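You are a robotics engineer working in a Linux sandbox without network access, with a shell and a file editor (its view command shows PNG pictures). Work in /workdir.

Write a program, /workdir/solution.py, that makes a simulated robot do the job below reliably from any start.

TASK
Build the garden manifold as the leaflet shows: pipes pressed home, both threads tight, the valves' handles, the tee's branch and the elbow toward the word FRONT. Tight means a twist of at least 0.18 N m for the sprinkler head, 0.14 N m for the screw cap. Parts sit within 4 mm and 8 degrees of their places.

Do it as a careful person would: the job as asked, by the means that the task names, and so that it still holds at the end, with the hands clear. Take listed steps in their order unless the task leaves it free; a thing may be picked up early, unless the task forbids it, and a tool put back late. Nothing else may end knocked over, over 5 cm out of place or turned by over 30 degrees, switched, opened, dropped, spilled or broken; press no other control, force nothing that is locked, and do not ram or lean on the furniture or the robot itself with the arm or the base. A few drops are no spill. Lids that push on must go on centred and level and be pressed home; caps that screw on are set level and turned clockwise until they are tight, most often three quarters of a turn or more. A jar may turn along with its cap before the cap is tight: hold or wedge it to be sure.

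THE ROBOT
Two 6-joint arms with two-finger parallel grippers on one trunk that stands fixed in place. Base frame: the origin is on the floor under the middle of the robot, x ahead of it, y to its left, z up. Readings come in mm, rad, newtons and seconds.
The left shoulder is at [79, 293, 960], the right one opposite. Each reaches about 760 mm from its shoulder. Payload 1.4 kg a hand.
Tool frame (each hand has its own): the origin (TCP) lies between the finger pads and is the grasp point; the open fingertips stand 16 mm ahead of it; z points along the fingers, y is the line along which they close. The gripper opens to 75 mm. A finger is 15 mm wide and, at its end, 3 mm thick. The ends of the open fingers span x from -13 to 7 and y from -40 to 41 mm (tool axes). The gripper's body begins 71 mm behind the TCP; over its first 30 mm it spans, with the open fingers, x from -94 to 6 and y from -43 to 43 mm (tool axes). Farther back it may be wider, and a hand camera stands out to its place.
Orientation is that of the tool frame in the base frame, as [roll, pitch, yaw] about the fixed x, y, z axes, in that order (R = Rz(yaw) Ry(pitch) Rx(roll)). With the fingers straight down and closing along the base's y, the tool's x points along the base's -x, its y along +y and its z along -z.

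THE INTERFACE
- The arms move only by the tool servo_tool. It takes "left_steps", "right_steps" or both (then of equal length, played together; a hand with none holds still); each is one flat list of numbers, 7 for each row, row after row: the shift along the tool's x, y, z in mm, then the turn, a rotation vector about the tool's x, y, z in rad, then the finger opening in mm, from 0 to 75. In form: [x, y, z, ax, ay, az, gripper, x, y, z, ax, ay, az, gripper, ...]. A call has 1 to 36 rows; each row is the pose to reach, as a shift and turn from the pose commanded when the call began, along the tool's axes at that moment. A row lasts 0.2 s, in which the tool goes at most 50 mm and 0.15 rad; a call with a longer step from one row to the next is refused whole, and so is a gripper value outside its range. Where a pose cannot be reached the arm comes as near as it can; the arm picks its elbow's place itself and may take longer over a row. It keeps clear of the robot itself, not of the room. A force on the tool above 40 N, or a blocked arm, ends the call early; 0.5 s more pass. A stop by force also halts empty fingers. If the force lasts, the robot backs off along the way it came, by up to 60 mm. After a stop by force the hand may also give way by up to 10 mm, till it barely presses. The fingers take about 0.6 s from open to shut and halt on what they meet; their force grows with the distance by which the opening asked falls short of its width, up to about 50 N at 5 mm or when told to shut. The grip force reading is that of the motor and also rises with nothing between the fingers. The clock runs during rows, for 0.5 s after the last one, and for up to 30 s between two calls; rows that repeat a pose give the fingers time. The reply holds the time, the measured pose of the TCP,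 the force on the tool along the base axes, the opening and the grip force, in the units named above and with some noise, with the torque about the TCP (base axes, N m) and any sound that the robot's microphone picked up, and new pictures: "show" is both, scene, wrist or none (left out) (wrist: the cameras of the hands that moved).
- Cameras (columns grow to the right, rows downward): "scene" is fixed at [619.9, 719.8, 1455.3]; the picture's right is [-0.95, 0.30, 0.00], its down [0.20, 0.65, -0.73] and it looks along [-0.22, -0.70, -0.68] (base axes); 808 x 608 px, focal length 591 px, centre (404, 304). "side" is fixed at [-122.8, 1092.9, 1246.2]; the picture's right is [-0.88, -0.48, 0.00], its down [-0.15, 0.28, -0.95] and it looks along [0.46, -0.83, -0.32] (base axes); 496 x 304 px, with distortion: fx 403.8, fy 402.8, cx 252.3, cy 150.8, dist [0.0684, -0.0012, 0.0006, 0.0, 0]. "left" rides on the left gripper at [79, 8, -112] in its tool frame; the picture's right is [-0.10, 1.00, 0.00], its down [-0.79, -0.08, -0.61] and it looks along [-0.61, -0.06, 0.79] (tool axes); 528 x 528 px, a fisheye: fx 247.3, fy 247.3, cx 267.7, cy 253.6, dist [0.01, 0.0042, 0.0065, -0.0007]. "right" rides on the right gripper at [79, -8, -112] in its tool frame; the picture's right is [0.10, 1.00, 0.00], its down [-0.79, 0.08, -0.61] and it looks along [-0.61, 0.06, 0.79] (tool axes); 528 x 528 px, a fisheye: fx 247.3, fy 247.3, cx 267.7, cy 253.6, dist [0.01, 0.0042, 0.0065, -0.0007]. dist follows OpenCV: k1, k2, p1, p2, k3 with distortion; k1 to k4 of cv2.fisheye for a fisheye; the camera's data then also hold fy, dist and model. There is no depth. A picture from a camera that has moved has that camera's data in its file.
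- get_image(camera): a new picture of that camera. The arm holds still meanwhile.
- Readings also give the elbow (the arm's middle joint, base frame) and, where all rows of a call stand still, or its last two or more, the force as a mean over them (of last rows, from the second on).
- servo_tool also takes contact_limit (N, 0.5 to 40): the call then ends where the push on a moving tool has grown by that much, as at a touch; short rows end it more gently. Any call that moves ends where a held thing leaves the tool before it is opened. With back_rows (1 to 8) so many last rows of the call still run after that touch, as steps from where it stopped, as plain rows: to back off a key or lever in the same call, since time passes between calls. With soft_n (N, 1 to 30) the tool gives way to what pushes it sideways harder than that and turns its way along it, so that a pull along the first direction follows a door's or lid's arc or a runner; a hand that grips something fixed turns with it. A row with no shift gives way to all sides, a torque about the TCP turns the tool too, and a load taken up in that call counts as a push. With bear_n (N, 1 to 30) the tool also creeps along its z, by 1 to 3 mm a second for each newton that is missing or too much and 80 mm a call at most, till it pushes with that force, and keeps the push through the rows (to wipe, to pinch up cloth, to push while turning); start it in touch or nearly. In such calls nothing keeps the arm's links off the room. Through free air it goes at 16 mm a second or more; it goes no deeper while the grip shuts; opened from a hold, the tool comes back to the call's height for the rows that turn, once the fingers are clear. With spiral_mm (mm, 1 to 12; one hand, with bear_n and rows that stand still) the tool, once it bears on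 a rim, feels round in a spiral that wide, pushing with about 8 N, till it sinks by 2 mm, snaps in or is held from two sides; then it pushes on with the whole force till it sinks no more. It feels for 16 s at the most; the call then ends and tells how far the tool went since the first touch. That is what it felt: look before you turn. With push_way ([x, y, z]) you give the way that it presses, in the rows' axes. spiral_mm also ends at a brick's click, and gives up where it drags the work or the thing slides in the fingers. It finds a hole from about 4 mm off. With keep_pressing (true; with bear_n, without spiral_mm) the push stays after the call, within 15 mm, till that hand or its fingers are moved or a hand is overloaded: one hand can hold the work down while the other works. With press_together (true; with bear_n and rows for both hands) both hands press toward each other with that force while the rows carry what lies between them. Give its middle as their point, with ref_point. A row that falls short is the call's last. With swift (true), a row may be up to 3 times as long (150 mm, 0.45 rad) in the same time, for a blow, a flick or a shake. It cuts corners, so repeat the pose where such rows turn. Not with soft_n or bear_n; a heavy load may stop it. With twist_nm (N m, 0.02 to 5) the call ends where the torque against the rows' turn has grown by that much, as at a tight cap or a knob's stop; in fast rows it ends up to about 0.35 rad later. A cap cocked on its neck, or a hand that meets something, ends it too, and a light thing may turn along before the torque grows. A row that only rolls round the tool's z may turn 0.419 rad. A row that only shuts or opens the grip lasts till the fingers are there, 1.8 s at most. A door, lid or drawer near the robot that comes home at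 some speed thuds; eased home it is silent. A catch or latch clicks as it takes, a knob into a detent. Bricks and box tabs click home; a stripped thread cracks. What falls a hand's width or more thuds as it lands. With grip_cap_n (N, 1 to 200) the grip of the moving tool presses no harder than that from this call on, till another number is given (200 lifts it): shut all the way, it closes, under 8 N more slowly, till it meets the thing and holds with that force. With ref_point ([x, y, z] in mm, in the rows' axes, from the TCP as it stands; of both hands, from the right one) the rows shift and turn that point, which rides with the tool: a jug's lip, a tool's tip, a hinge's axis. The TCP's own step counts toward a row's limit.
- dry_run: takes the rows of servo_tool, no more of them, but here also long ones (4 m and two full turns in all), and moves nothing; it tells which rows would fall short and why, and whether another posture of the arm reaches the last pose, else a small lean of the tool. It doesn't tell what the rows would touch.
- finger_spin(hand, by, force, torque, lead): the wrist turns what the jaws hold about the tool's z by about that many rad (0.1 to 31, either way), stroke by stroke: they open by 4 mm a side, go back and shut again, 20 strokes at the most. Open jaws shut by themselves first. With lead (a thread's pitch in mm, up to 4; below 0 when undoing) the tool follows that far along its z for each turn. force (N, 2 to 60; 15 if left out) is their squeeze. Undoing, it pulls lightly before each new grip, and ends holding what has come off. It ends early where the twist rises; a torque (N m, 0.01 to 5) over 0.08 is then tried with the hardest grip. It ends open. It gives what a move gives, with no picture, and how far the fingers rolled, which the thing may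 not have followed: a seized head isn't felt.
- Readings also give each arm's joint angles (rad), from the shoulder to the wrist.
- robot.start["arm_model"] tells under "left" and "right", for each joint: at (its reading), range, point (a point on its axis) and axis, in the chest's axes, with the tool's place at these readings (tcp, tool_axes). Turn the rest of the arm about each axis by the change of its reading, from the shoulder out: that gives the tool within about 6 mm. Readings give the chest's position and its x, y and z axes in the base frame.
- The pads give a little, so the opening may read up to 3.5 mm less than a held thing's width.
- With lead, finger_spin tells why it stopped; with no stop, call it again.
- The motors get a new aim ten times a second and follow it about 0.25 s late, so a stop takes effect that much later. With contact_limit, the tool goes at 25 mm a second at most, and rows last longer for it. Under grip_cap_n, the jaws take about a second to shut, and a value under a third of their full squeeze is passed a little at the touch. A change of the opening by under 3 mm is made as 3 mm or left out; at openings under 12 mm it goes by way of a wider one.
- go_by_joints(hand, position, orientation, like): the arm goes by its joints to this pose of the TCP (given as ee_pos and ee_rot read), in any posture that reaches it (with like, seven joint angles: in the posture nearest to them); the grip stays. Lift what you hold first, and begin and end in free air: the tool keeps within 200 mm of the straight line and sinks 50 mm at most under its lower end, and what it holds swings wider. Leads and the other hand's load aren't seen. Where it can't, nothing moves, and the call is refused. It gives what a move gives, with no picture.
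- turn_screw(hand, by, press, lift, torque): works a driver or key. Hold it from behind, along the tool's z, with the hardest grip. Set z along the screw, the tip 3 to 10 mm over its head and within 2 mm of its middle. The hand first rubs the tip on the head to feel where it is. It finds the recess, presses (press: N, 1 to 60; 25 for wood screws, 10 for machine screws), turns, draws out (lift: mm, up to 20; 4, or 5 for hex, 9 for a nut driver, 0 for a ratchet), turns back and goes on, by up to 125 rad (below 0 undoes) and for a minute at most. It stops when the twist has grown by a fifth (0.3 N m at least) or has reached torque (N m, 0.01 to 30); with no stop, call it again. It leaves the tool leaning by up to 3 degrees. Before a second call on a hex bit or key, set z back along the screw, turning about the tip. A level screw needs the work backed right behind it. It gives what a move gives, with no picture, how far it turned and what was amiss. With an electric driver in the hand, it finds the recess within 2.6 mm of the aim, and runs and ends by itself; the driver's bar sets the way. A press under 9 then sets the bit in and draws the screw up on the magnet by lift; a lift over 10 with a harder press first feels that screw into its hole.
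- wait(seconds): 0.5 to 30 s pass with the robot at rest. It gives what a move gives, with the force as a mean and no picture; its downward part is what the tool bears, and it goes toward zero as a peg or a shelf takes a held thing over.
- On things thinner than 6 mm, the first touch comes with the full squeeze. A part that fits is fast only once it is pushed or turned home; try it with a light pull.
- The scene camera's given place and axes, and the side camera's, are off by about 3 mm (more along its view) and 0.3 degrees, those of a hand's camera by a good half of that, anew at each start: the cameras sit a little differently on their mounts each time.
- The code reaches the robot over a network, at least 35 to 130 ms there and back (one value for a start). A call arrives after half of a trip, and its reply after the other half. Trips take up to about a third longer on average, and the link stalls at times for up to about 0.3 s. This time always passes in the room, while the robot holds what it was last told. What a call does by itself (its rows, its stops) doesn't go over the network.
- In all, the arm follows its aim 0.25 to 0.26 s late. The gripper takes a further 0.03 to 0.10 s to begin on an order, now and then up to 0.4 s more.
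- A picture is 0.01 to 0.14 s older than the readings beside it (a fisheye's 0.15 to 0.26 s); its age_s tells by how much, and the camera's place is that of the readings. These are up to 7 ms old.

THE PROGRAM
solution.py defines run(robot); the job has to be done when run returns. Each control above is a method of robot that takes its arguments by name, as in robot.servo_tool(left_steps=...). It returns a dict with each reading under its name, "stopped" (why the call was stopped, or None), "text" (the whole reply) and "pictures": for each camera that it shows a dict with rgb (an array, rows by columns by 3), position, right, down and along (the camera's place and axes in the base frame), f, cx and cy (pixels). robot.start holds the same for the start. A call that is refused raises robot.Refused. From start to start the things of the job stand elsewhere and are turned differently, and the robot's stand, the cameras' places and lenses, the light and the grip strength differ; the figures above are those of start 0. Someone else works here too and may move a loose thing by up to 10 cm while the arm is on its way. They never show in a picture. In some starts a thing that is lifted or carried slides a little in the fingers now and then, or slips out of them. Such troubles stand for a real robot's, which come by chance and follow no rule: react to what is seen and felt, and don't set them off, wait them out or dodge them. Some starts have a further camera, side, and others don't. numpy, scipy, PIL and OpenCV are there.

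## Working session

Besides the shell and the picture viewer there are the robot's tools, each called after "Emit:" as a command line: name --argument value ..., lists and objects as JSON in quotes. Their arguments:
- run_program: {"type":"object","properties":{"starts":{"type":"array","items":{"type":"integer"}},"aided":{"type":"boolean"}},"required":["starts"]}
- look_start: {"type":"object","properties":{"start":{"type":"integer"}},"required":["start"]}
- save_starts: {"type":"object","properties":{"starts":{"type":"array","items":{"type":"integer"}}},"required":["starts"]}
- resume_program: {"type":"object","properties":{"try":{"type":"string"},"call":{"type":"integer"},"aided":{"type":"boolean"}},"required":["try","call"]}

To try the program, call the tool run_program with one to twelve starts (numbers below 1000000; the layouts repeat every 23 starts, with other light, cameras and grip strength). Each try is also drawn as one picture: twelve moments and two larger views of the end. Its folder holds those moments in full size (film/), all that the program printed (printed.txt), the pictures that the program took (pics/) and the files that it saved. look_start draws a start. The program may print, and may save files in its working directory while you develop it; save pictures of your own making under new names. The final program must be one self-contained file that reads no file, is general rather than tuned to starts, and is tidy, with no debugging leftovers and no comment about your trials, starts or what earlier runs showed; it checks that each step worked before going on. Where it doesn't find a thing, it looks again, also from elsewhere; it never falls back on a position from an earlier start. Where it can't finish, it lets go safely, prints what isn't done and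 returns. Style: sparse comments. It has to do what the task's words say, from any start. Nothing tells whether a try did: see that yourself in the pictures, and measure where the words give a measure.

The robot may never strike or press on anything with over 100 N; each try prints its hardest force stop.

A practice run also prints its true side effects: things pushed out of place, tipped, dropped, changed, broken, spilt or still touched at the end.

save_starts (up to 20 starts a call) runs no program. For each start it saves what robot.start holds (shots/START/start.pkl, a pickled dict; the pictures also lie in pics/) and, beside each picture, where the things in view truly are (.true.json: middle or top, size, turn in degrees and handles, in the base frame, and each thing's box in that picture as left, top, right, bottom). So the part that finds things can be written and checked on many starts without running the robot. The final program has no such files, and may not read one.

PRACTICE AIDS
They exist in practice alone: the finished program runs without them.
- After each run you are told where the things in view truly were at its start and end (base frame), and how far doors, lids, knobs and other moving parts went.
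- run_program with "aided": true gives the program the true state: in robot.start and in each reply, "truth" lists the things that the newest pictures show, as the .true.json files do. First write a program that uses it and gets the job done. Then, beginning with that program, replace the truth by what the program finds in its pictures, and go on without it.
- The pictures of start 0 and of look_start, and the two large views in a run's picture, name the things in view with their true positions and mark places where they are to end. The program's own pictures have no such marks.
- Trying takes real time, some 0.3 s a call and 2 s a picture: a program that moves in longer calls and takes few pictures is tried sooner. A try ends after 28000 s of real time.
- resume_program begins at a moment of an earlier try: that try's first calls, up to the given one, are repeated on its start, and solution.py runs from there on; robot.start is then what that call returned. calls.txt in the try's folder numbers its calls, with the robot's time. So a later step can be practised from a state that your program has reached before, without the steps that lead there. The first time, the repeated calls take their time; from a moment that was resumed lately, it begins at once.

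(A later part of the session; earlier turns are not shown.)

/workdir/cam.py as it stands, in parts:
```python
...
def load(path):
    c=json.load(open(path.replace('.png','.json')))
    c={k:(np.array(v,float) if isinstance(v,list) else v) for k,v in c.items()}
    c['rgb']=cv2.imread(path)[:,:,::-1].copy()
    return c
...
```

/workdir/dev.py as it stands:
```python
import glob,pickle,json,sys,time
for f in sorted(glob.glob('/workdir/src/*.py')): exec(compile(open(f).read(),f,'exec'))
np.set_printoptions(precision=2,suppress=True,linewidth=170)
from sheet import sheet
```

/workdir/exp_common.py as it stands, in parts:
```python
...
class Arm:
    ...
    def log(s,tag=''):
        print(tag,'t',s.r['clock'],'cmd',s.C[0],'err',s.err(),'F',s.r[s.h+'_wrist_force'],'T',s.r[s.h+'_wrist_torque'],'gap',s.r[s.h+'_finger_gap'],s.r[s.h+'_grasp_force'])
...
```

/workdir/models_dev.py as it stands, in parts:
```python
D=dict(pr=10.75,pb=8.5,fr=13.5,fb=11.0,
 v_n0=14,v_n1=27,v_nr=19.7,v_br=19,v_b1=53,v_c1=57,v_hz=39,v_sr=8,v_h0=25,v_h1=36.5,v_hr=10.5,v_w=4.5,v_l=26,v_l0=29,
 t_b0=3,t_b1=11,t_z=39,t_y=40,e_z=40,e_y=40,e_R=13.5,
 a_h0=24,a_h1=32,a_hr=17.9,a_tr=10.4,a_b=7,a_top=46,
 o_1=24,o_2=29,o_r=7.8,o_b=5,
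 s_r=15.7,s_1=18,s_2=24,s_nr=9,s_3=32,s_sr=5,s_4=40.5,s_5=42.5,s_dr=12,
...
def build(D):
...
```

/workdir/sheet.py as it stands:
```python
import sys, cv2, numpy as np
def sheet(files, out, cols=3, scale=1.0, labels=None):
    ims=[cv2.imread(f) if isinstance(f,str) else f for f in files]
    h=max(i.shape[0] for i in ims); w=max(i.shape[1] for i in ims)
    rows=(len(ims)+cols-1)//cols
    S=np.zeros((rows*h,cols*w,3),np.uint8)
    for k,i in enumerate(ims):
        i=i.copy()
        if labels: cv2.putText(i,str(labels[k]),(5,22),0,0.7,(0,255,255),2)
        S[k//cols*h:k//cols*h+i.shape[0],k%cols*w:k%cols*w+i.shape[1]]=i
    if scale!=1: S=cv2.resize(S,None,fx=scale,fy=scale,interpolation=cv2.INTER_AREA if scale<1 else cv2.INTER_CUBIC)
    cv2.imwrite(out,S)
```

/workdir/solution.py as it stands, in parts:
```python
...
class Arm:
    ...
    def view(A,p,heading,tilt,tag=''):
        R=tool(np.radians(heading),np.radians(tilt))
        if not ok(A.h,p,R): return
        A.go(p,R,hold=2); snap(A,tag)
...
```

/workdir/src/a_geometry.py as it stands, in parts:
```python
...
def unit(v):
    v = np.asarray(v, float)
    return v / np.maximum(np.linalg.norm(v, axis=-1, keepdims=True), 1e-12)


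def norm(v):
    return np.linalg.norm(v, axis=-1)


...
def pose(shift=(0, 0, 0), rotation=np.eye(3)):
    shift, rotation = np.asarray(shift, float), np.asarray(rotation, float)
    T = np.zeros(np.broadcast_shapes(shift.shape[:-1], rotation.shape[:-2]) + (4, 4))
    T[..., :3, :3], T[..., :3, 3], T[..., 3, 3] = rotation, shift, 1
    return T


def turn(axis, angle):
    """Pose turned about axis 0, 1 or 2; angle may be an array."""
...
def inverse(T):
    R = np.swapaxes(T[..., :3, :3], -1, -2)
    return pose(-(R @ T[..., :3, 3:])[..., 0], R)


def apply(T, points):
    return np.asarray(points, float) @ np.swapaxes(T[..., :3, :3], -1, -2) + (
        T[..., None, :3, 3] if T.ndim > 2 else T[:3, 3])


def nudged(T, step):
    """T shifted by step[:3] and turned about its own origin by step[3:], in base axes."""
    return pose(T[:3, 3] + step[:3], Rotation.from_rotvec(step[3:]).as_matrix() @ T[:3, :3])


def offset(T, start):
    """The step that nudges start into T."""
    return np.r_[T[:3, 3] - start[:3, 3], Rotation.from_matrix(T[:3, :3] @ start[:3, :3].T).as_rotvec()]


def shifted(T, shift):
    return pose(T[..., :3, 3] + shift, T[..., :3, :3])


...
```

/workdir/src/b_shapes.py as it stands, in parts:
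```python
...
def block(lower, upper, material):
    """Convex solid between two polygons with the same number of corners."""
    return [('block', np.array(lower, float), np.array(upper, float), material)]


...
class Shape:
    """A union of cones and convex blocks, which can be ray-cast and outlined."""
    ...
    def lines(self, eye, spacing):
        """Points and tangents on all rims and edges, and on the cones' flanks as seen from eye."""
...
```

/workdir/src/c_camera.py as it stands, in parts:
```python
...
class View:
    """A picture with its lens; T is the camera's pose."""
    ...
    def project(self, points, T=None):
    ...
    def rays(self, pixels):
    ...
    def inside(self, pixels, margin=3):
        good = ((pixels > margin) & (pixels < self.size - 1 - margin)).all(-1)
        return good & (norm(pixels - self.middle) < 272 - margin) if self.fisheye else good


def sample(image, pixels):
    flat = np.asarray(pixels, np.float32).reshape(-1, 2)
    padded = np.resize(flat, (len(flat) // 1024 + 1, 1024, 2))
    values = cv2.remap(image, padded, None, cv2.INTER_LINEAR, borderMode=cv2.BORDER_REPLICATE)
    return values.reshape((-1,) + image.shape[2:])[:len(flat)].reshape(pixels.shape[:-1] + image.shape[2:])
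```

View /workdir/v/a.png

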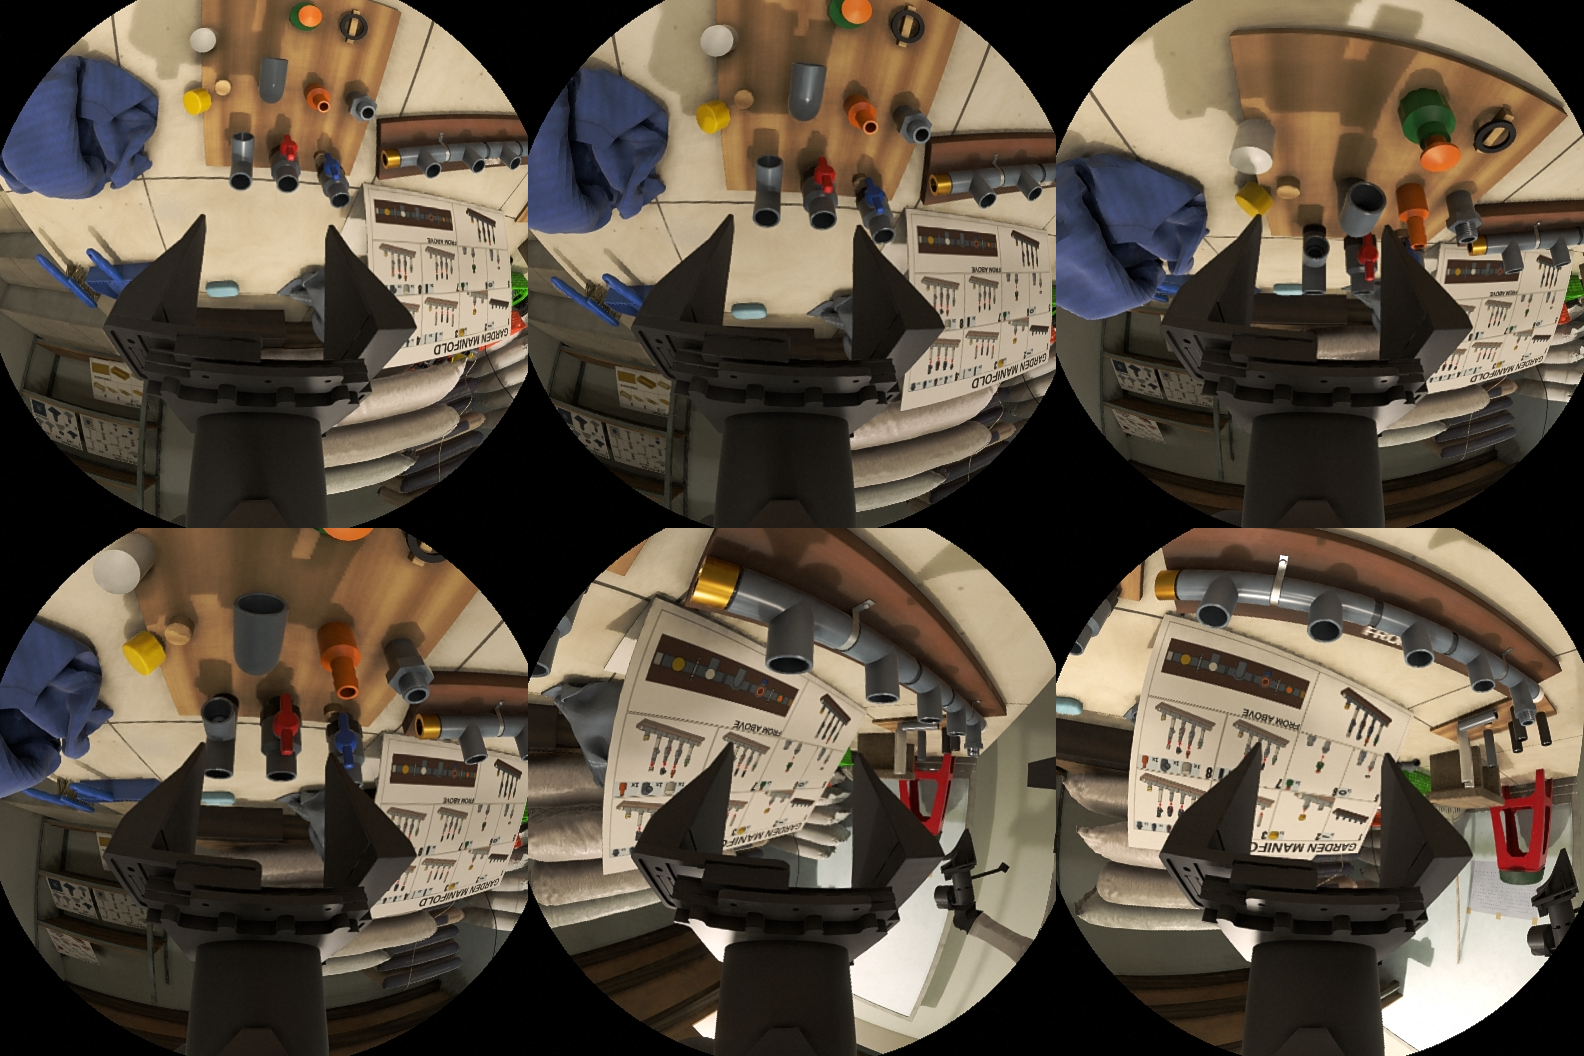

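```bash
cd /workdir; cat > src/d_outline.py <<'E'


# ---------------------------------------------------------------- outlines of known things in a picture

TABLE_Z = 720.0


class Body:
    def __init__(self, name, shape, T):
        self.name, self.shape, self.T = name, shape, T

    @property
    def centre(self):
        return apply(self.T, self.shape.centre)


def cast(bodies, eye, rays):
    """Distance, body, surface and material that each ray meets first; the table is body -1."""
    distance = np.where(rays[:, 2] < -0.02, (TABLE_Z - eye[2]) / np.minimum(rays[:, 2], -0.02), np.inf)
    owner, surface, material = np.full(len(rays), -1), np.zeros(len(rays), int), np.full(len(rays), UNKNOWN)
    for k, body in enumerate(bodies):
        to = body.centre - eye
        reach = to @ to - body.shape.radius ** 2 - 1
        near = np.flatnonzero(rays @ to > np.sqrt(reach)) if reach > 0 else np.arange(len(rays))
        if len(near):
            R = body.T[:3, :3]
            t, solid, face = body.shape.cast((eye - body.T[:3, 3]) @ R, rays[near] @ R)
            first = t < distance[near]
            near, solid = near[first], solid[first]
            distance[near], owner[near], surface[near] = t[first], k, solid * 16 + face[first]
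            material[near] = body.shape.material[solid]
    return distance, owner, surface, material


class Outline:
    """Visible edge points of some bodies among all; normals point from the body's surface outward."""

    def __init__(self, view, bodies, among, step=3.0):
        eye, rows = view.eye, [np.zeros((0, 9))]
        for body in bodies:
            distance = max(norm(body.centre - eye) - body.shape.radius / 2, 90.0)
            spacing = float(np.clip(step * distance / view.focal[0], 1.0, 6.0)) * (1 + (body.shape.radius > 100))
            local, tangents = body.shape.lines(apply(inverse(body.T), eye), spacing)
            rows.append(np.c_[local, tangents @ body.T[:3, :3].T, np.full(len(local), among.index(body)),
                              np.arange(len(local)), np.full(len(local), spacing)])
        rows = np.concatenate(rows)
        self.among, self.local, self.owner = among, rows[:, :3], rows[:, 6].astype(int)
        self.index, self.spacing = rows[:, 7].astype(int), rows[:, 8]
        points = self.points()
        self.pixels = view.project(points)
        along = view.project(points + 0.05 * rows[:, 3:6]) - self.pixels
        self.length = np.minimum(norm(along) / 0.05 * self.spacing, 8.0)
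        self.normals = unit(along) @ [[0, 1], [-1, 0]]
        self.keep(view.inside(self.pixels))
        depth = norm(self.points() - eye)
        sides = self.pixels + np.array([-0.4, 0.4, -2.2, 2.2])[:, None, None] * self.normals
        distance, owner, _, material = (a.reshape(4, -1) for a in cast(among, eye, view.rays(sides.reshape(-1, 2))))
        gap = np.where(owner[:2] == self.owner, np.abs(distance[:2] - depth), np.inf)
        own, every = gap.argmin(0), np.arange(len(depth))
        self.normals *= (1 - 2 * own)[:, None]
        self.inner, self.outer = material[own, every], material[1 - own, every]
        slack = 1.5 + 0.3 * np.sqrt(depth)
        self.keep((gap.min(0) < slack) & (distance[:2].min(0) > depth - slack) & (self.inner != self.outer)
                  & (material[:2] == material[2:]).all(0) & ((self.outer != ROBOT) | (self.inner == ROBOT)))

    def keep(self, chosen):
        for name, value in vars(self).items():
            if isinstance(value, np.ndarray):
                setattr(self, name, value[chosen])

    def points(self):
        T = np.array([body.T for body in self.among])[self.owner]
        return (T[:, :3, :3] @ self.local[..., None])[..., 0] + T[:, :3, 3]
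E
cat > dv.py <<'E'
from dev import *
exec(open('/workdir/models_dev.py').read())
import os
if os.path.exists('/workdir/D.json'): D.update(json.load(open('/workdir/D.json')))
SH=build(D)
def truth_pose(t,shape):
    R=turn(2,(t['yaw']+90)*DEG)
    if t['name']=='manifold header': R=turn(2,t['yaw']*DEG)
    if t['tilt']>60 and t['tilt']<120: R=turn(2,t['yaw']*DEG)@turn(1,t['tilt']*DEG)
    if t['tilt']>170: R=R@turn(0,np.pi)
    return shifted(R,np.array(t['centre'])-apply(R,shape.centre))
def gripper_shape(gap):
    s=[]
    for k in (-1,1):
        y=k*gap/2
        s+=block([(4,y,17),(-3,y,17),(-3,y+3*k,17),(4,y+3*k,17)],[(15,y,-68),(-46,y,-46),(-20,y+27*k,-43),(15,y+20*k,-68)],ROBOT)
    s+=box((-100,-10),(-48,48),(-200,-70),ROBOT)
    return Shape(s)
def draw(view,o=None,scale=2,pts=None):
    im=cv2.resize((255*(view.rgb/255)**.75).astype(np.uint8)[:,:,::-1],None,fx=scale,fy=scale,interpolation=cv2.INTER_CUBIC)
    if o is not None:
        for p in view.project(o.points()): cv2.circle(im,tuple(((p+.5)*scale-.5).round().astype(int)),1 if scale>2 else 0,(0,255,0),-1)
    if pts is not None:
        for p in pts: cv2.circle(im,tuple(((p+.5)*scale-.5).round().astype(int)),1 if scale>2 else 0,(255,0,255),-1)
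    return im
E
cat > t1.py <<'E'
from dv import *
L=pickle.load(open('runs/006_start28/log.pkl','rb'))
T={}
for t in L[3]['truth']: print(t['name'],t['yaw'])
B=[Body(t['name'],SH[t['name']],truth_pose(t,SH[t['name']])) for t in L[3]['truth']]
ims=[]
for i in (3,11,21,24):
    v=View(L[i]['pic']); G=Body('g',gripper_shape(75),pose(*L[i]['pose']))
    t0=time.time(); o=Outline(v,B+[G],B+[G]); print(time.time()-t0,len(o.owner))
    ims.append(draw(v,o,2)[:760])
sheet(ims,'v/a.png',2,.85)
E
python t1.py | tail -4
```

```text
0.030818939208984375 1206
0.030192136764526367 1417
0.028744935989379883 780
0.026063919067382812 1056
```

View /workdir/v/a.png

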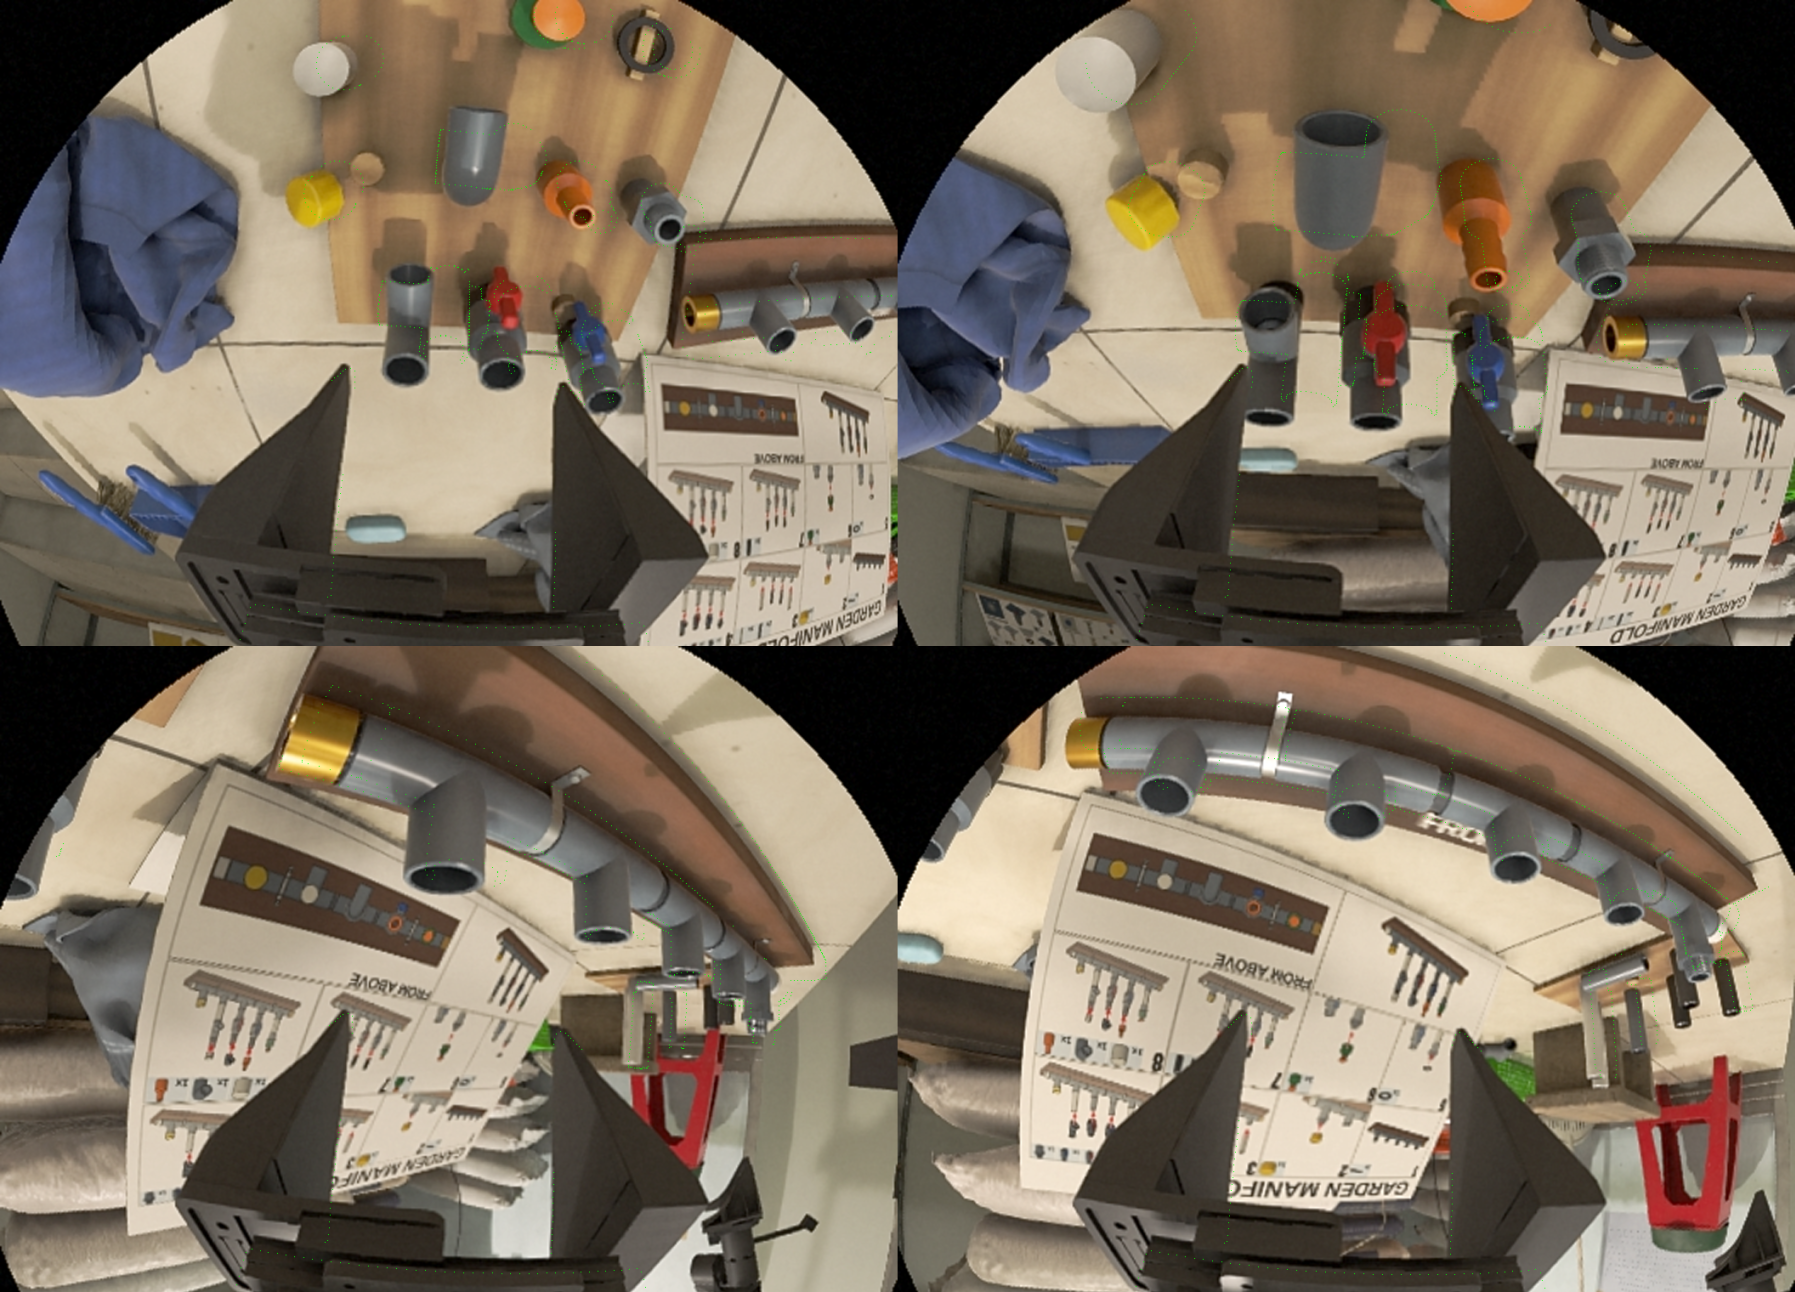

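```bash
cd /workdir; sed -i "s/R=turn(2,(t\['yaw'\]+90)\*DEG)/R=turn(2,t['yaw']*DEG)/" dv.py
cat >> dv.py <<'E'
def draw(view,o=None,scale=2,pts=None,col=(0,255,0)):
    im=cv2.resize((255*(view.rgb/255)**.75).astype(np.uint8)[:,:,::-1],None,fx=scale,fy=scale,interpolation=cv2.INTER_CUBIC)
    if o is not None:
        for p,n in zip(view.project(o.points()),o.normals):
            t=np.array([n[1],-n[0]])*.9
            a,b=[tuple((((p+k*t+.5)*scale-.5)*16).round().astype(int)) for k in (-1,1)]
            cv2.line(im,a,b,col,1,cv2.LINE_AA,4)
    if pts is not None:
        for p in pts: cv2.circle(im,tuple(((p+.5)*scale-.5).round().astype(int)),1 if scale>2 else 0,(255,0,255),-1)
    return im
def edge_maps(view,blur=1.5):
    im=cv2.GaussianBlur(np.log(view.rgb+25),(0,0),1.0)
    gx,gy=cv2.Sobel(im,cv2.CV_32F,1,0)/8,cv2.Sobel(im,cv2.CV_32F,0,1)/8
    a,b,c=(gx*gx).sum(2),(gx*gy).sum(2),(gy*gy).sum(2)
    m=np.sqrt(a+c); sat=m/(m+.08)
    u,w=(a-c)/(a+c+1e-9)*sat,2*b/(a+c+1e-9)*sat
    return cv2.GaussianBlur(np.dstack([u,w]),(0,0),blur)
def coarse(view,o,rng=7,step=1.0):
    E=edge_maps(view,2.0); n=o.normals; k=np.random.default_rng(0).permutation(len(n))[:500]; n=n[k]
    f=np.c_[n[:,0]**2-n[:,1]**2,2*n[:,0]*n[:,1]]*o.length[k,None]
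    P=o.points()[k]; T0=view.T
    p0=view.project(P); J=np.stack([(view.project(P,nudged(T0,np.r_[0,0,0,e*.02]))-view.project(P,nudged(T0,np.r_[0,0,0,-e*.02])))/.04 for e in np.eye(3)],-1)
    g=np.arange(-rng,rng+.01,step)*DEG; W=np.stack(np.meshgrid(g,g,g),-1).reshape(-1,3); W=W[norm(W)<=rng*DEG*1.1]
    px=p0+np.einsum('nij,wj->wni',J,W)
    s=(sample(E,px)*f).sum((1,2))/o.length[k].sum()
    view.T=nudged(T0,np.r_[0,0,0,W[s.argmax()]]); return s.max(),W[s.argmax()]/DEG
def match0(view,o,reach):
    s=np.arange(-reach-1.5,reach+1.6,.5); n=o.normals; t=n@[[0,1],[-1,0]]
    p=view.project(o.points())
    prof=sum(sample(view.rgb,p[:,None]+s[:,None]*n[:,None]+k*t[:,None]) for k in (-.8,.8))/2
    g=norm(prof[:,2:]-prof[:,:-2]); s=s[1:-1]
    lum=prof[:,1:-1].mean(-1)
    g[:,1:-1]=(g[:,2:]+2*g[:,1:-1]+g[:,:-2])/4
    a,b,c=g[:,:-2],g[:,1:-1],g[:,2:]
    peak=(b>a)&(b>=c); off=s[1:-1]+.25*(a-c)/np.minimum(a-2*b+c,-1e-6)
    st=b/(lum[:,1:-1]+40); st=peak*st**2/(st**2+.12**2)*np.minimum(st/.3+.5,2)
    return p,np.where(peak,off,0),st
def jac(view,o):
    P=o.points(); p=view.project(P)
    G=np.stack([dot(view.project(P+.01*e)-p,o.normals)/.01 for e in np.eye(3)],-1)
    return P,p,G
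def soft(r,off,st,sig):
    d=off-r[:,None]; w=st*np.exp(-.5*(d/sig)**2); tot=w.sum(1)
    return (w*d).sum(1)/(tot+1e-9),tot/(tot+.15)*np.minimum(1,(w*st).sum(1)/(tot+1e-9))
def fit(view,movable,fixed,among,Tprior,cs=(5,.1),iters=((6,4),(4,2),(3,1.2),(3,.8))):
    """movable: list of (body,Tprior,sigmas)"""
    for reach,sig in iters:
        o=Outline(view,[m[0] for m in movable]+fixed,among)
        if len(o.owner)<20: return o,None
        p0,off,st=match0(view,o,reach)
        for it in range(3):
            P,p,G=jac(view,o); r,w=soft(dot(p-p0,o.normals),off,st,sig); w=w*o.length/3/max(sig,1)**2
            J=[-np.c_[G,np.cross(P-view.eye,G)]]; pr=[offset(view.T,Tprior)]; sg=[np.repeat(cs,3)]
            for b,T,s in movable:
                J.append(np.c_[G,np.cross(P-b.T[:3,3],G)]*(o.owner==among.index(b))[:,None]); pr.append(offset(b.T,T)); sg.append(s)
            J=np.hstack(J); pr=np.concatenate(pr); I=1/np.concatenate(sg)**2
            H=J.T@(J*w[:,None])+np.diag(I)
            x=np.linalg.solve(H,J.T@(w*r)-I*pr)
            view.T=nudged(view.T,x[:6])
            for k,m in enumerate(movable): m[0].T=nudged(m[0].T,x[6+6*k:12+6*k])
    o.w,o.r=w,r
    return o,np.linalg.inv(H)
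E
cat > t1.py <<'E'
from dv import *
L=pickle.load(open('runs/006_start28/log.pkl','rb'))
B=[Body(t['name'],SH[t['name']],truth_pose(t,SH[t['name']])) for t in L[3]['truth'] if t['tilt']<5 or t['tilt']==90]
ims=[]
for i in range(1,40):
    v=View(L[i]['pic']); Tt=pose(*L[i]['pose']); G=Body('g',gripper_shape(75),Tt); T0=v.T
    t0=time.time(); o=Outline(v,B,B+[G])
    if len(o.owner)<50: continue
    c=coarse(v,o); t1=time.time()
    G.T=v.T@inverse(T0)@Tt
    o,C=fit(v,[],B,B+[G],T0)
    if C is None: continue
    e=offset(v.T@inverse(T0)@Tt,Tt)
    print(i,'%.2f'%c[0],'%.2f %.2f'%(t1-t0,time.time()-t1),e[:3],e[3:]/DEG,'tool',e[3:]@Tt[:3,:3]/DEG,np.sqrt(np.diag(C))[:3],'%.2f'%(o.w.sum()/o.length.sum()*3))
    if i in (3,11,21,24): ims.append(draw(v,o,2)[:600])
sheet(ims,'v/a.png',2,.9)
E
python t1.py
```

```text
1 0.29 0.10 0.11 [-1.78  7.37 -3.46] [3.11 0.25 0.01] tool [-2.95  0.26  0.96] [0.87 0.44 0.88] 0.73
2 0.37 0.07 0.09 [-1.37  1.69 -0.34] [ 3.49  0.69 -0.12] tool [-3.33  0.68  1.07] [0.75 0.41 0.37] 0.77
3 0.35 0.06 0.11 [ 0.31  2.43 -1.29] [ 3.55  1.03 -0.09] tool [-3.39  1.02  1.06] [0.43 0.27 0.23] 0.74
4 0.32 0.09 0.14 [1.32 2.23 0.08] [ 2.95  2.16 -0.14] tool [-2.88  2.16  0.65] [0.22 0.2  0.25] 0.61
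5 0.32 0.08 0.15 [ 2.93  5.35 -0.08] [3.14 1.61 0.03] tool [-3.09  1.62  0.52] [0.21 0.18 0.26] 0.63
6 0.31 0.07 0.13 [ 3.76  7.02 -0.7 ] [3.44 0.95 0.02] tool [-3.39  0.95  0.58] [0.24 0.22 0.24] 0.69
7 0.33 0.07 0.13 [ 3.86  8.02 -3.64] [3.35 0.4  0.8 ] tool [-3.22  0.4   1.21] [0.13 0.17 0.19] 0.69
8 0.34 0.07 0.13 [ 1.54  4.49 -3.65] [3.11 1.09 0.69] tool [-2.95  1.08  1.2 ] [0.11 0.13 0.18] 0.70
9 0.34 0.07 0.13 [ 0.9   2.62 -4.08] [2.56 1.8  0.68] tool [-2.5   1.8   0.89] [0.11 0.14 0.19] 0.70
10 0.33 0.06 0.12 [ 1.75  3.52 -4.07] [2.66 2.15 1.02] tool [-2.76  2.14  0.7 ] [0.11 0.13 0.17] 0.66
11 0.33 0.06 0.12 [ 3.05  5.49 -4.  ] [3.06 2.17 0.79] tool [-2.96  2.18  1.11] [0.13 0.14 0.19] 0.67
12 0.27 0.09 0.16 [ 4.01  8.   -0.94] [3.43 0.79 0.14] tool [-2.84 -1.02  1.82] [0.14 0.1  0.17] 0.76
13 0.32 0.07 0.14 [ 0.46  2.82 -0.95] [3.22 1.13 0.01] tool [-2.72 -0.64  1.96] [0.23 0.1  0.17] 0.73
14 0.34 0.08 0.14 [-0.56  1.01 -4.12] [3.02 1.09 0.35] tool [-2.7   1.08  1.41] [0.16 0.14 0.15] 0.67
15 0.28 0.08 0.13 [-0.75 -1.12 -5.19] [2.71 1.23 0.55] tool [-1.76  2.41  0.51] [0.15 0.13 0.15] 0.64
16 0.40 0.08 0.14 [-1.02  1.4   0.02] [2.95 1.27 0.18] tool [-2.89  1.29  0.62] [0.31 0.21 0.18] 0.74
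17 0.31 0.08 0.13 [ 1.99  3.42 -7.54] [2.26 1.36 1.22] tool [-2.21  1.36  1.33] [0.07 0.11 0.12] 0.64
18 0.31 0.10 0.18 [2.63 3.7  2.59] [3.43 0.64 0.07] tool [-1.61 -2.2   2.17] [0.15 0.1  0.14] 0.75
19 0.32 0.08 0.13 [-0.75  1.99 -3.13] [2.74 1.39 0.18] tool [-2.72  0.36  1.39] [0.43 0.19 0.4 ] 0.76
20 0.34 0.07 0.12 [-2.81 -3.45 -2.88] [1.2  1.64 0.37] tool [-1.6   1.13  0.66] [0.21 0.2  0.21] 0.71
21 0.37 0.07 0.11 [-5.23  2.47 -2.2 ] [1.28 0.64 0.67] tool [-1.3  -0.57  0.7 ] [0.25 0.14 0.24] 0.71
22 0.37 0.08 0.15 [-3.26 -4.01 -3.91] [0.18 1.44 0.26] tool [-0.86  1.15  0.3 ] [0.26 0.16 0.23] 0.70
23 0.31 0.07 0.14 [-1.04 -4.79 -8.85] [-1.26  0.48 -0.94] tool [1.13 1.18 0.21] [0.26 0.18 0.22] 0.59
24 0.34 0.07 0.12 [-3.36  0.02 -8.72] [0.24 1.71 1.11] tool [-1.54  1.36 -0.06] [0.38 0.2  0.31] 0.73
25 0.32 0.07 0.11 [-1.76 -5.83 -9.18] [-0.68  1.77  0.9 ] tool [-1.07  1.79 -0.21] [0.46 0.25 0.38] 0.75
26 0.32 0.07 0.12 [-3.33  3.6  -3.19] [2.16 1.54 0.26] tool [-2.13  1.54  0.48] [0.71 0.48 0.62] 0.74
27 0.30 0.06 0.08 [ 3.62 -0.43  4.23] [ 0.97 -2.18 -0.55] tool [-0.79 -2.18  0.8 ] [0.89 0.37 0.41] 0.73
28 0.32 0.06 0.07 [ 4.64 -0.26  4.99] [ 1.06 -1.62 -0.53] tool [-0.87 -1.62  0.8 ] [0.5  0.25 0.31] 0.70
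29 0.28 0.07 0.08 [0.68 0.5  7.89] [ 1.25 -2.57 -0.49] tool [-0.74 -2.58  1.1 ] [0.34 0.25 0.44] 0.74
30 0.32 0.06 0.08 [-0.45 -1.17 10.  ] [ 1.11 -2.75 -0.19] tool [-0.81 -2.74  0.78] [0.24 0.22 0.26] 0.74
31 0.30 0.06 0.05 [ 1.05 -1.59  7.24] [ 1.31 -2.33 -0.03] tool [-1.05 -2.34  0.76] [0.49 0.46 0.48] 0.63
32 0.29 0.06 0.05 [-1.37 -0.81  9.14] [ 0.7  -2.08 -0.17] tool [ 0.42 -2.15 -0.2 ] [0.55 0.43 0.49] 0.71
33 0.22 0.08 0.14 [-0.14 -7.45  5.49] [ 0.09 -2.95 -0.32] tool [-0.37 -2.89  0.55] [0.37 0.21 0.34] 0.76
34 0.25 0.08 0.16 [ 0.44 -6.52  6.03] [ 0.07 -2.8  -0.39] tool [-0.32 -2.74  0.59] [0.19 0.15 0.23] 0.72
35 0.19 0.08 0.16 [-5.47 -6.72 11.26] [ 0.37 -4.04 -0.02] tool [-1.67 -2.86  2.35] [0.23 0.18 0.23] 0.64
36 0.18 0.09 0.18 [-1.86 -8.73  6.78] [ 0.12 -3.34 -0.23] tool [-0.89 -3.09  0.93] [0.21 0.13 0.18] 0.69
37 0.24 0.08 0.17 [-2.82 -6.25  7.23] [-0.01 -3.13 -0.11] tool [-1.02 -2.73  1.14] [0.23 0.11 0.19] 0.72
38 0.23 0.08 0.14 [-6.04 -7.73  9.9 ] [ 0.17 -3.12 -0.26] tool [-1.01 -2.62  1.39] [0.43 0.21 0.5 ] 0.77
39 0.30 0.07 0.12 [-5.02 -6.81  9.02] [-0.1  -3.33 -0.2 ] tool [-0.97 -2.93  1.28] [0.55 0.25 0.67] 0.81
```

View /workdir/v/a.png

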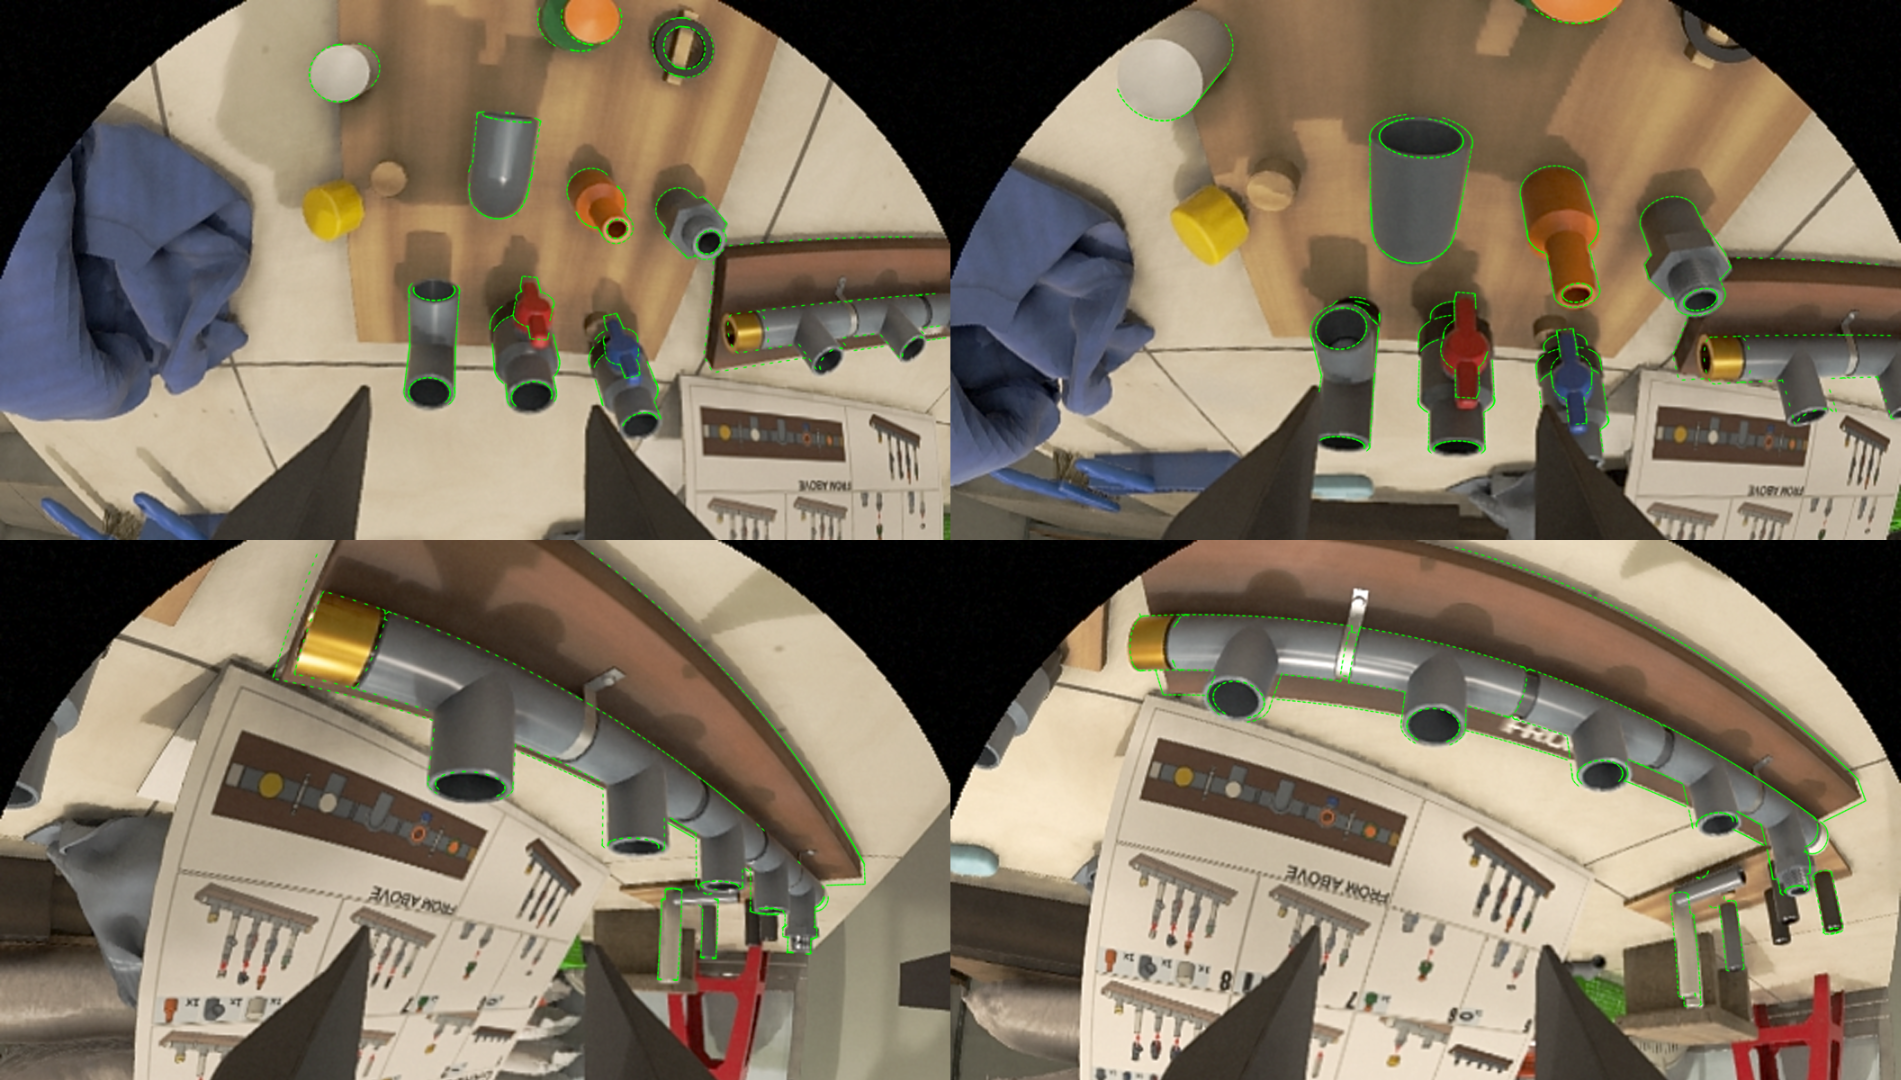

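```bash
cd /workdir; cat > t1.py <<'E'
from dv import *
for s in range(23):
    tj=[json.load(open(f)) for f in glob.glob(f'shots/{s}/pics/*.true.json')]
    seen={}
    for j in tj:
        for t in (j if isinstance(j,list) else j.get('things',j)): seen[(t['name'],tuple(t['centre']))]=t
    T=list(seen.values())
    w=[t for t in T if t['name']=='rubber washer']; lp=[t for t in T if t['name']=='long pipe']
    out=''
    if len(lp)==2:
        R=turn(2,lp[0]['yaw']*DEG)[:3,:3]; c=(np.array(lp[0]['centre'])+lp[1]['centre'])/2
        out=' '.join('%s%s'%(t['name'][:2],((np.array(t['centre'])-c)@R)[:2].round().astype(int)) for t in T if 'pipe' in t['name'] and t['tilt']<3)
        out+=' yaw %d c %s'%(lp[0]['yaw'],c[:2]-(np.array(w[0]['centre'][:2]) if w else 0))
    print(s,[(t['centre'][:2],t['yaw']) for t in w],out)
E
python t1.py
cat > t2.py <<'E'
from dv import *
L=pickle.load(open('runs/006_start28/log.pkl','rb'))
B=[Body(t['name'],SH[t['name']],truth_pose(t,SH[t['name']])) for t in L[3]['truth'] if t['tilt']<5 or t['tilt']==90]
ims=[]
for i,c0 in ((1,(420,-420)),(27,(440,280))):
    v=View(L[i]['pic']); T0=v.T
    o=Outline(v,B,B); coarse(v,o); fit(v,[],B,B,T0)
    g=np.arange(-200,200,.5); X,Y=np.meshgrid(g,g,indexing='ij')
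    P=np.dstack([c0[0]-X,c0[1]-Y,X*0+729]); im=sample(v.rgb,v.project(P))[:,:,::-1].astype(np.uint8).copy()
    for k in range(-150,200,50):
        cv2.line(im,(0,400+2*k),(800,400+2*k),(0,255,0),1); cv2.line(im,(400+2*k,0),(400+2*k,800),(0,255,0),1)
        cv2.putText(im,str(c0[0]-k),(2,398+2*k),0,.5,(0,0,255),1); cv2.putText(im,str(c0[1]-k),(402+2*k,12),0,.5,(0,0,255),1)
    ims.append(im)
sheet(ims,'v/a.png',2,1)
E
python t2.py
```

```text
0 [([427.0, -256.0], -90.0)] lo[-32  16] sh[-31 -47] lo[ 32 -16] st[ -30 -173] yaw -92 c [149.5 635.5]
1 [([377.0, -256.0], -90.0)] lo[-32  17] sh[ 32 -80] lo[ 32 -17] st[ -32 -172] yaw -90 c [165.5 636. ]
2 [([327.0, -406.0], -90.0)] lo[-32  16] sh[-32 -47] sh[ 33 -79] lo[ 32 -16] st[ -31 -173] yaw -89 c [156.5 635. ]
3 [([377.0, -306.0], -90.0)] lo[-32  16] sh[ 32 -80] lo[ 32 -16] st[ -33 -173] yaw -84 c [177.  651.5]
4 [([427.0, -256.0], -90.0)] lo[-32  17] sh[-32 -46] sh[ 31 -80] lo[ 32 -17] st[ -33 -172] yaw -90 c [167.5 642. ]
5 [([327.0, -356.0], -90.0)] lo[-32  16] sh[-31 -48] lo[ 32 -16] st[ -31 -173] yaw -81 c [191.  648.5]
6 [([327.0, -356.0], -90.0)] lo[-32  17] sh[-32 -46] sh[ 32 -80] lo[ 32 -17] st[ -32 -172] yaw -89 c [151.5 637. ]
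7 [([327.0, -205.0], -90.0)] lo[-32  17] sh[-32 -46] sh[ 31 -80] lo[ 32 -17] yaw -91 c [176.5 645. ]
8 [([377.0, -206.0], -90.0)] lo[-32  17] sh[-32 -46] sh[ 32 -80] lo[ 32 -17] st[ -31 -172] yaw -90 c [150.5 634. ]
9 [([377.0, -356.0], -90.0)] lo[-32  17] sh[-32 -46] sh[ 32 -80] lo[ 32 -17] st[ -32 -172] yaw -90 c [165.5 636. ]
10 [([377.0, -356.0], -90.0)] lo[-32  17] sh[-32 -46] lo[ 32 -17] st[ -32 -172] yaw -90 c [177. 638.]
11 [([427.0, -306.0], -90.0)] lo[-32  16] sh[-32 -47] lo[ 32 -16] st[ -32 -173] yaw -94 c [168.5 637.5]
12 [([327.0, -356.0], -90.0)] lo[-32  17] sh[ 32 -79] lo[ 32 -17] st[ -34 -172] yaw -88 c [180.  650.5]
13 [([377.0, -206.0], -90.0)] lo[-32  16] sh[-32 -47] sh[ 32 -80] lo[ 32 -16] st[ -32 -173] yaw -84 c [168.  645.5]
14 [([377.0, -356.0], -90.0)] lo[-32  17] sh[-32 -46] sh[ 32 -80] lo[ 32 -17] st[ -33 -173] yaw -84 c [150.5 647.5]
15 [([327.0, -256.0], -90.0)] lo[-32  16] sh[ 32 -79] lo[ 32 -16] st[ -32 -172] yaw -86 c [171. 646.]
16 [([427.0, -306.0], -90.0)] lo[-32  16] sh[ 32 -79] lo[ 32 -16] st[ -32 -172] yaw -87 c [148.5 648. ]
17 [([331.0, -351.0], -94.0)] lo[-32  17] sh[-32 -46] sh[ 32 -80] lo[ 32 -17] st[ -32 -172] yaw -89 c [177. 647.]
18 [([427.0, -306.0], -90.0)] lo[-32  17] sh[-32 -46] sh[ 32 -80] lo[ 32 -17] yaw -90 c [165.5 636. ]
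19 [([327.0, -406.0], -90.0)] lo[-32  17] sh[-32 -46] sh[ 32 -80] lo[ 32 -17] st[ -32 -172] yaw -90 c [165.5 636. ]
20 [([377.0, -306.0], -90.0)] lo[-33  16] sh[-31 -47] sh[ 33 -79] lo[ 33 -16] st[ -31 -173] yaw -92 c [166.5 630. ]
21 [([327.0, -356.0], -90.0)] lo[-32  17] sh[-33 -46] lo[ 32 -17] st[ -34 -173] yaw -84 c [168.5 651.5]
22 [([377.0, -306.0], -90.0)] lo[-32  16] sh[-32 -46] sh[ 31 -80] lo[ 32 -16] st[ -32 -172] yaw -97 c [164.  632.5]
```

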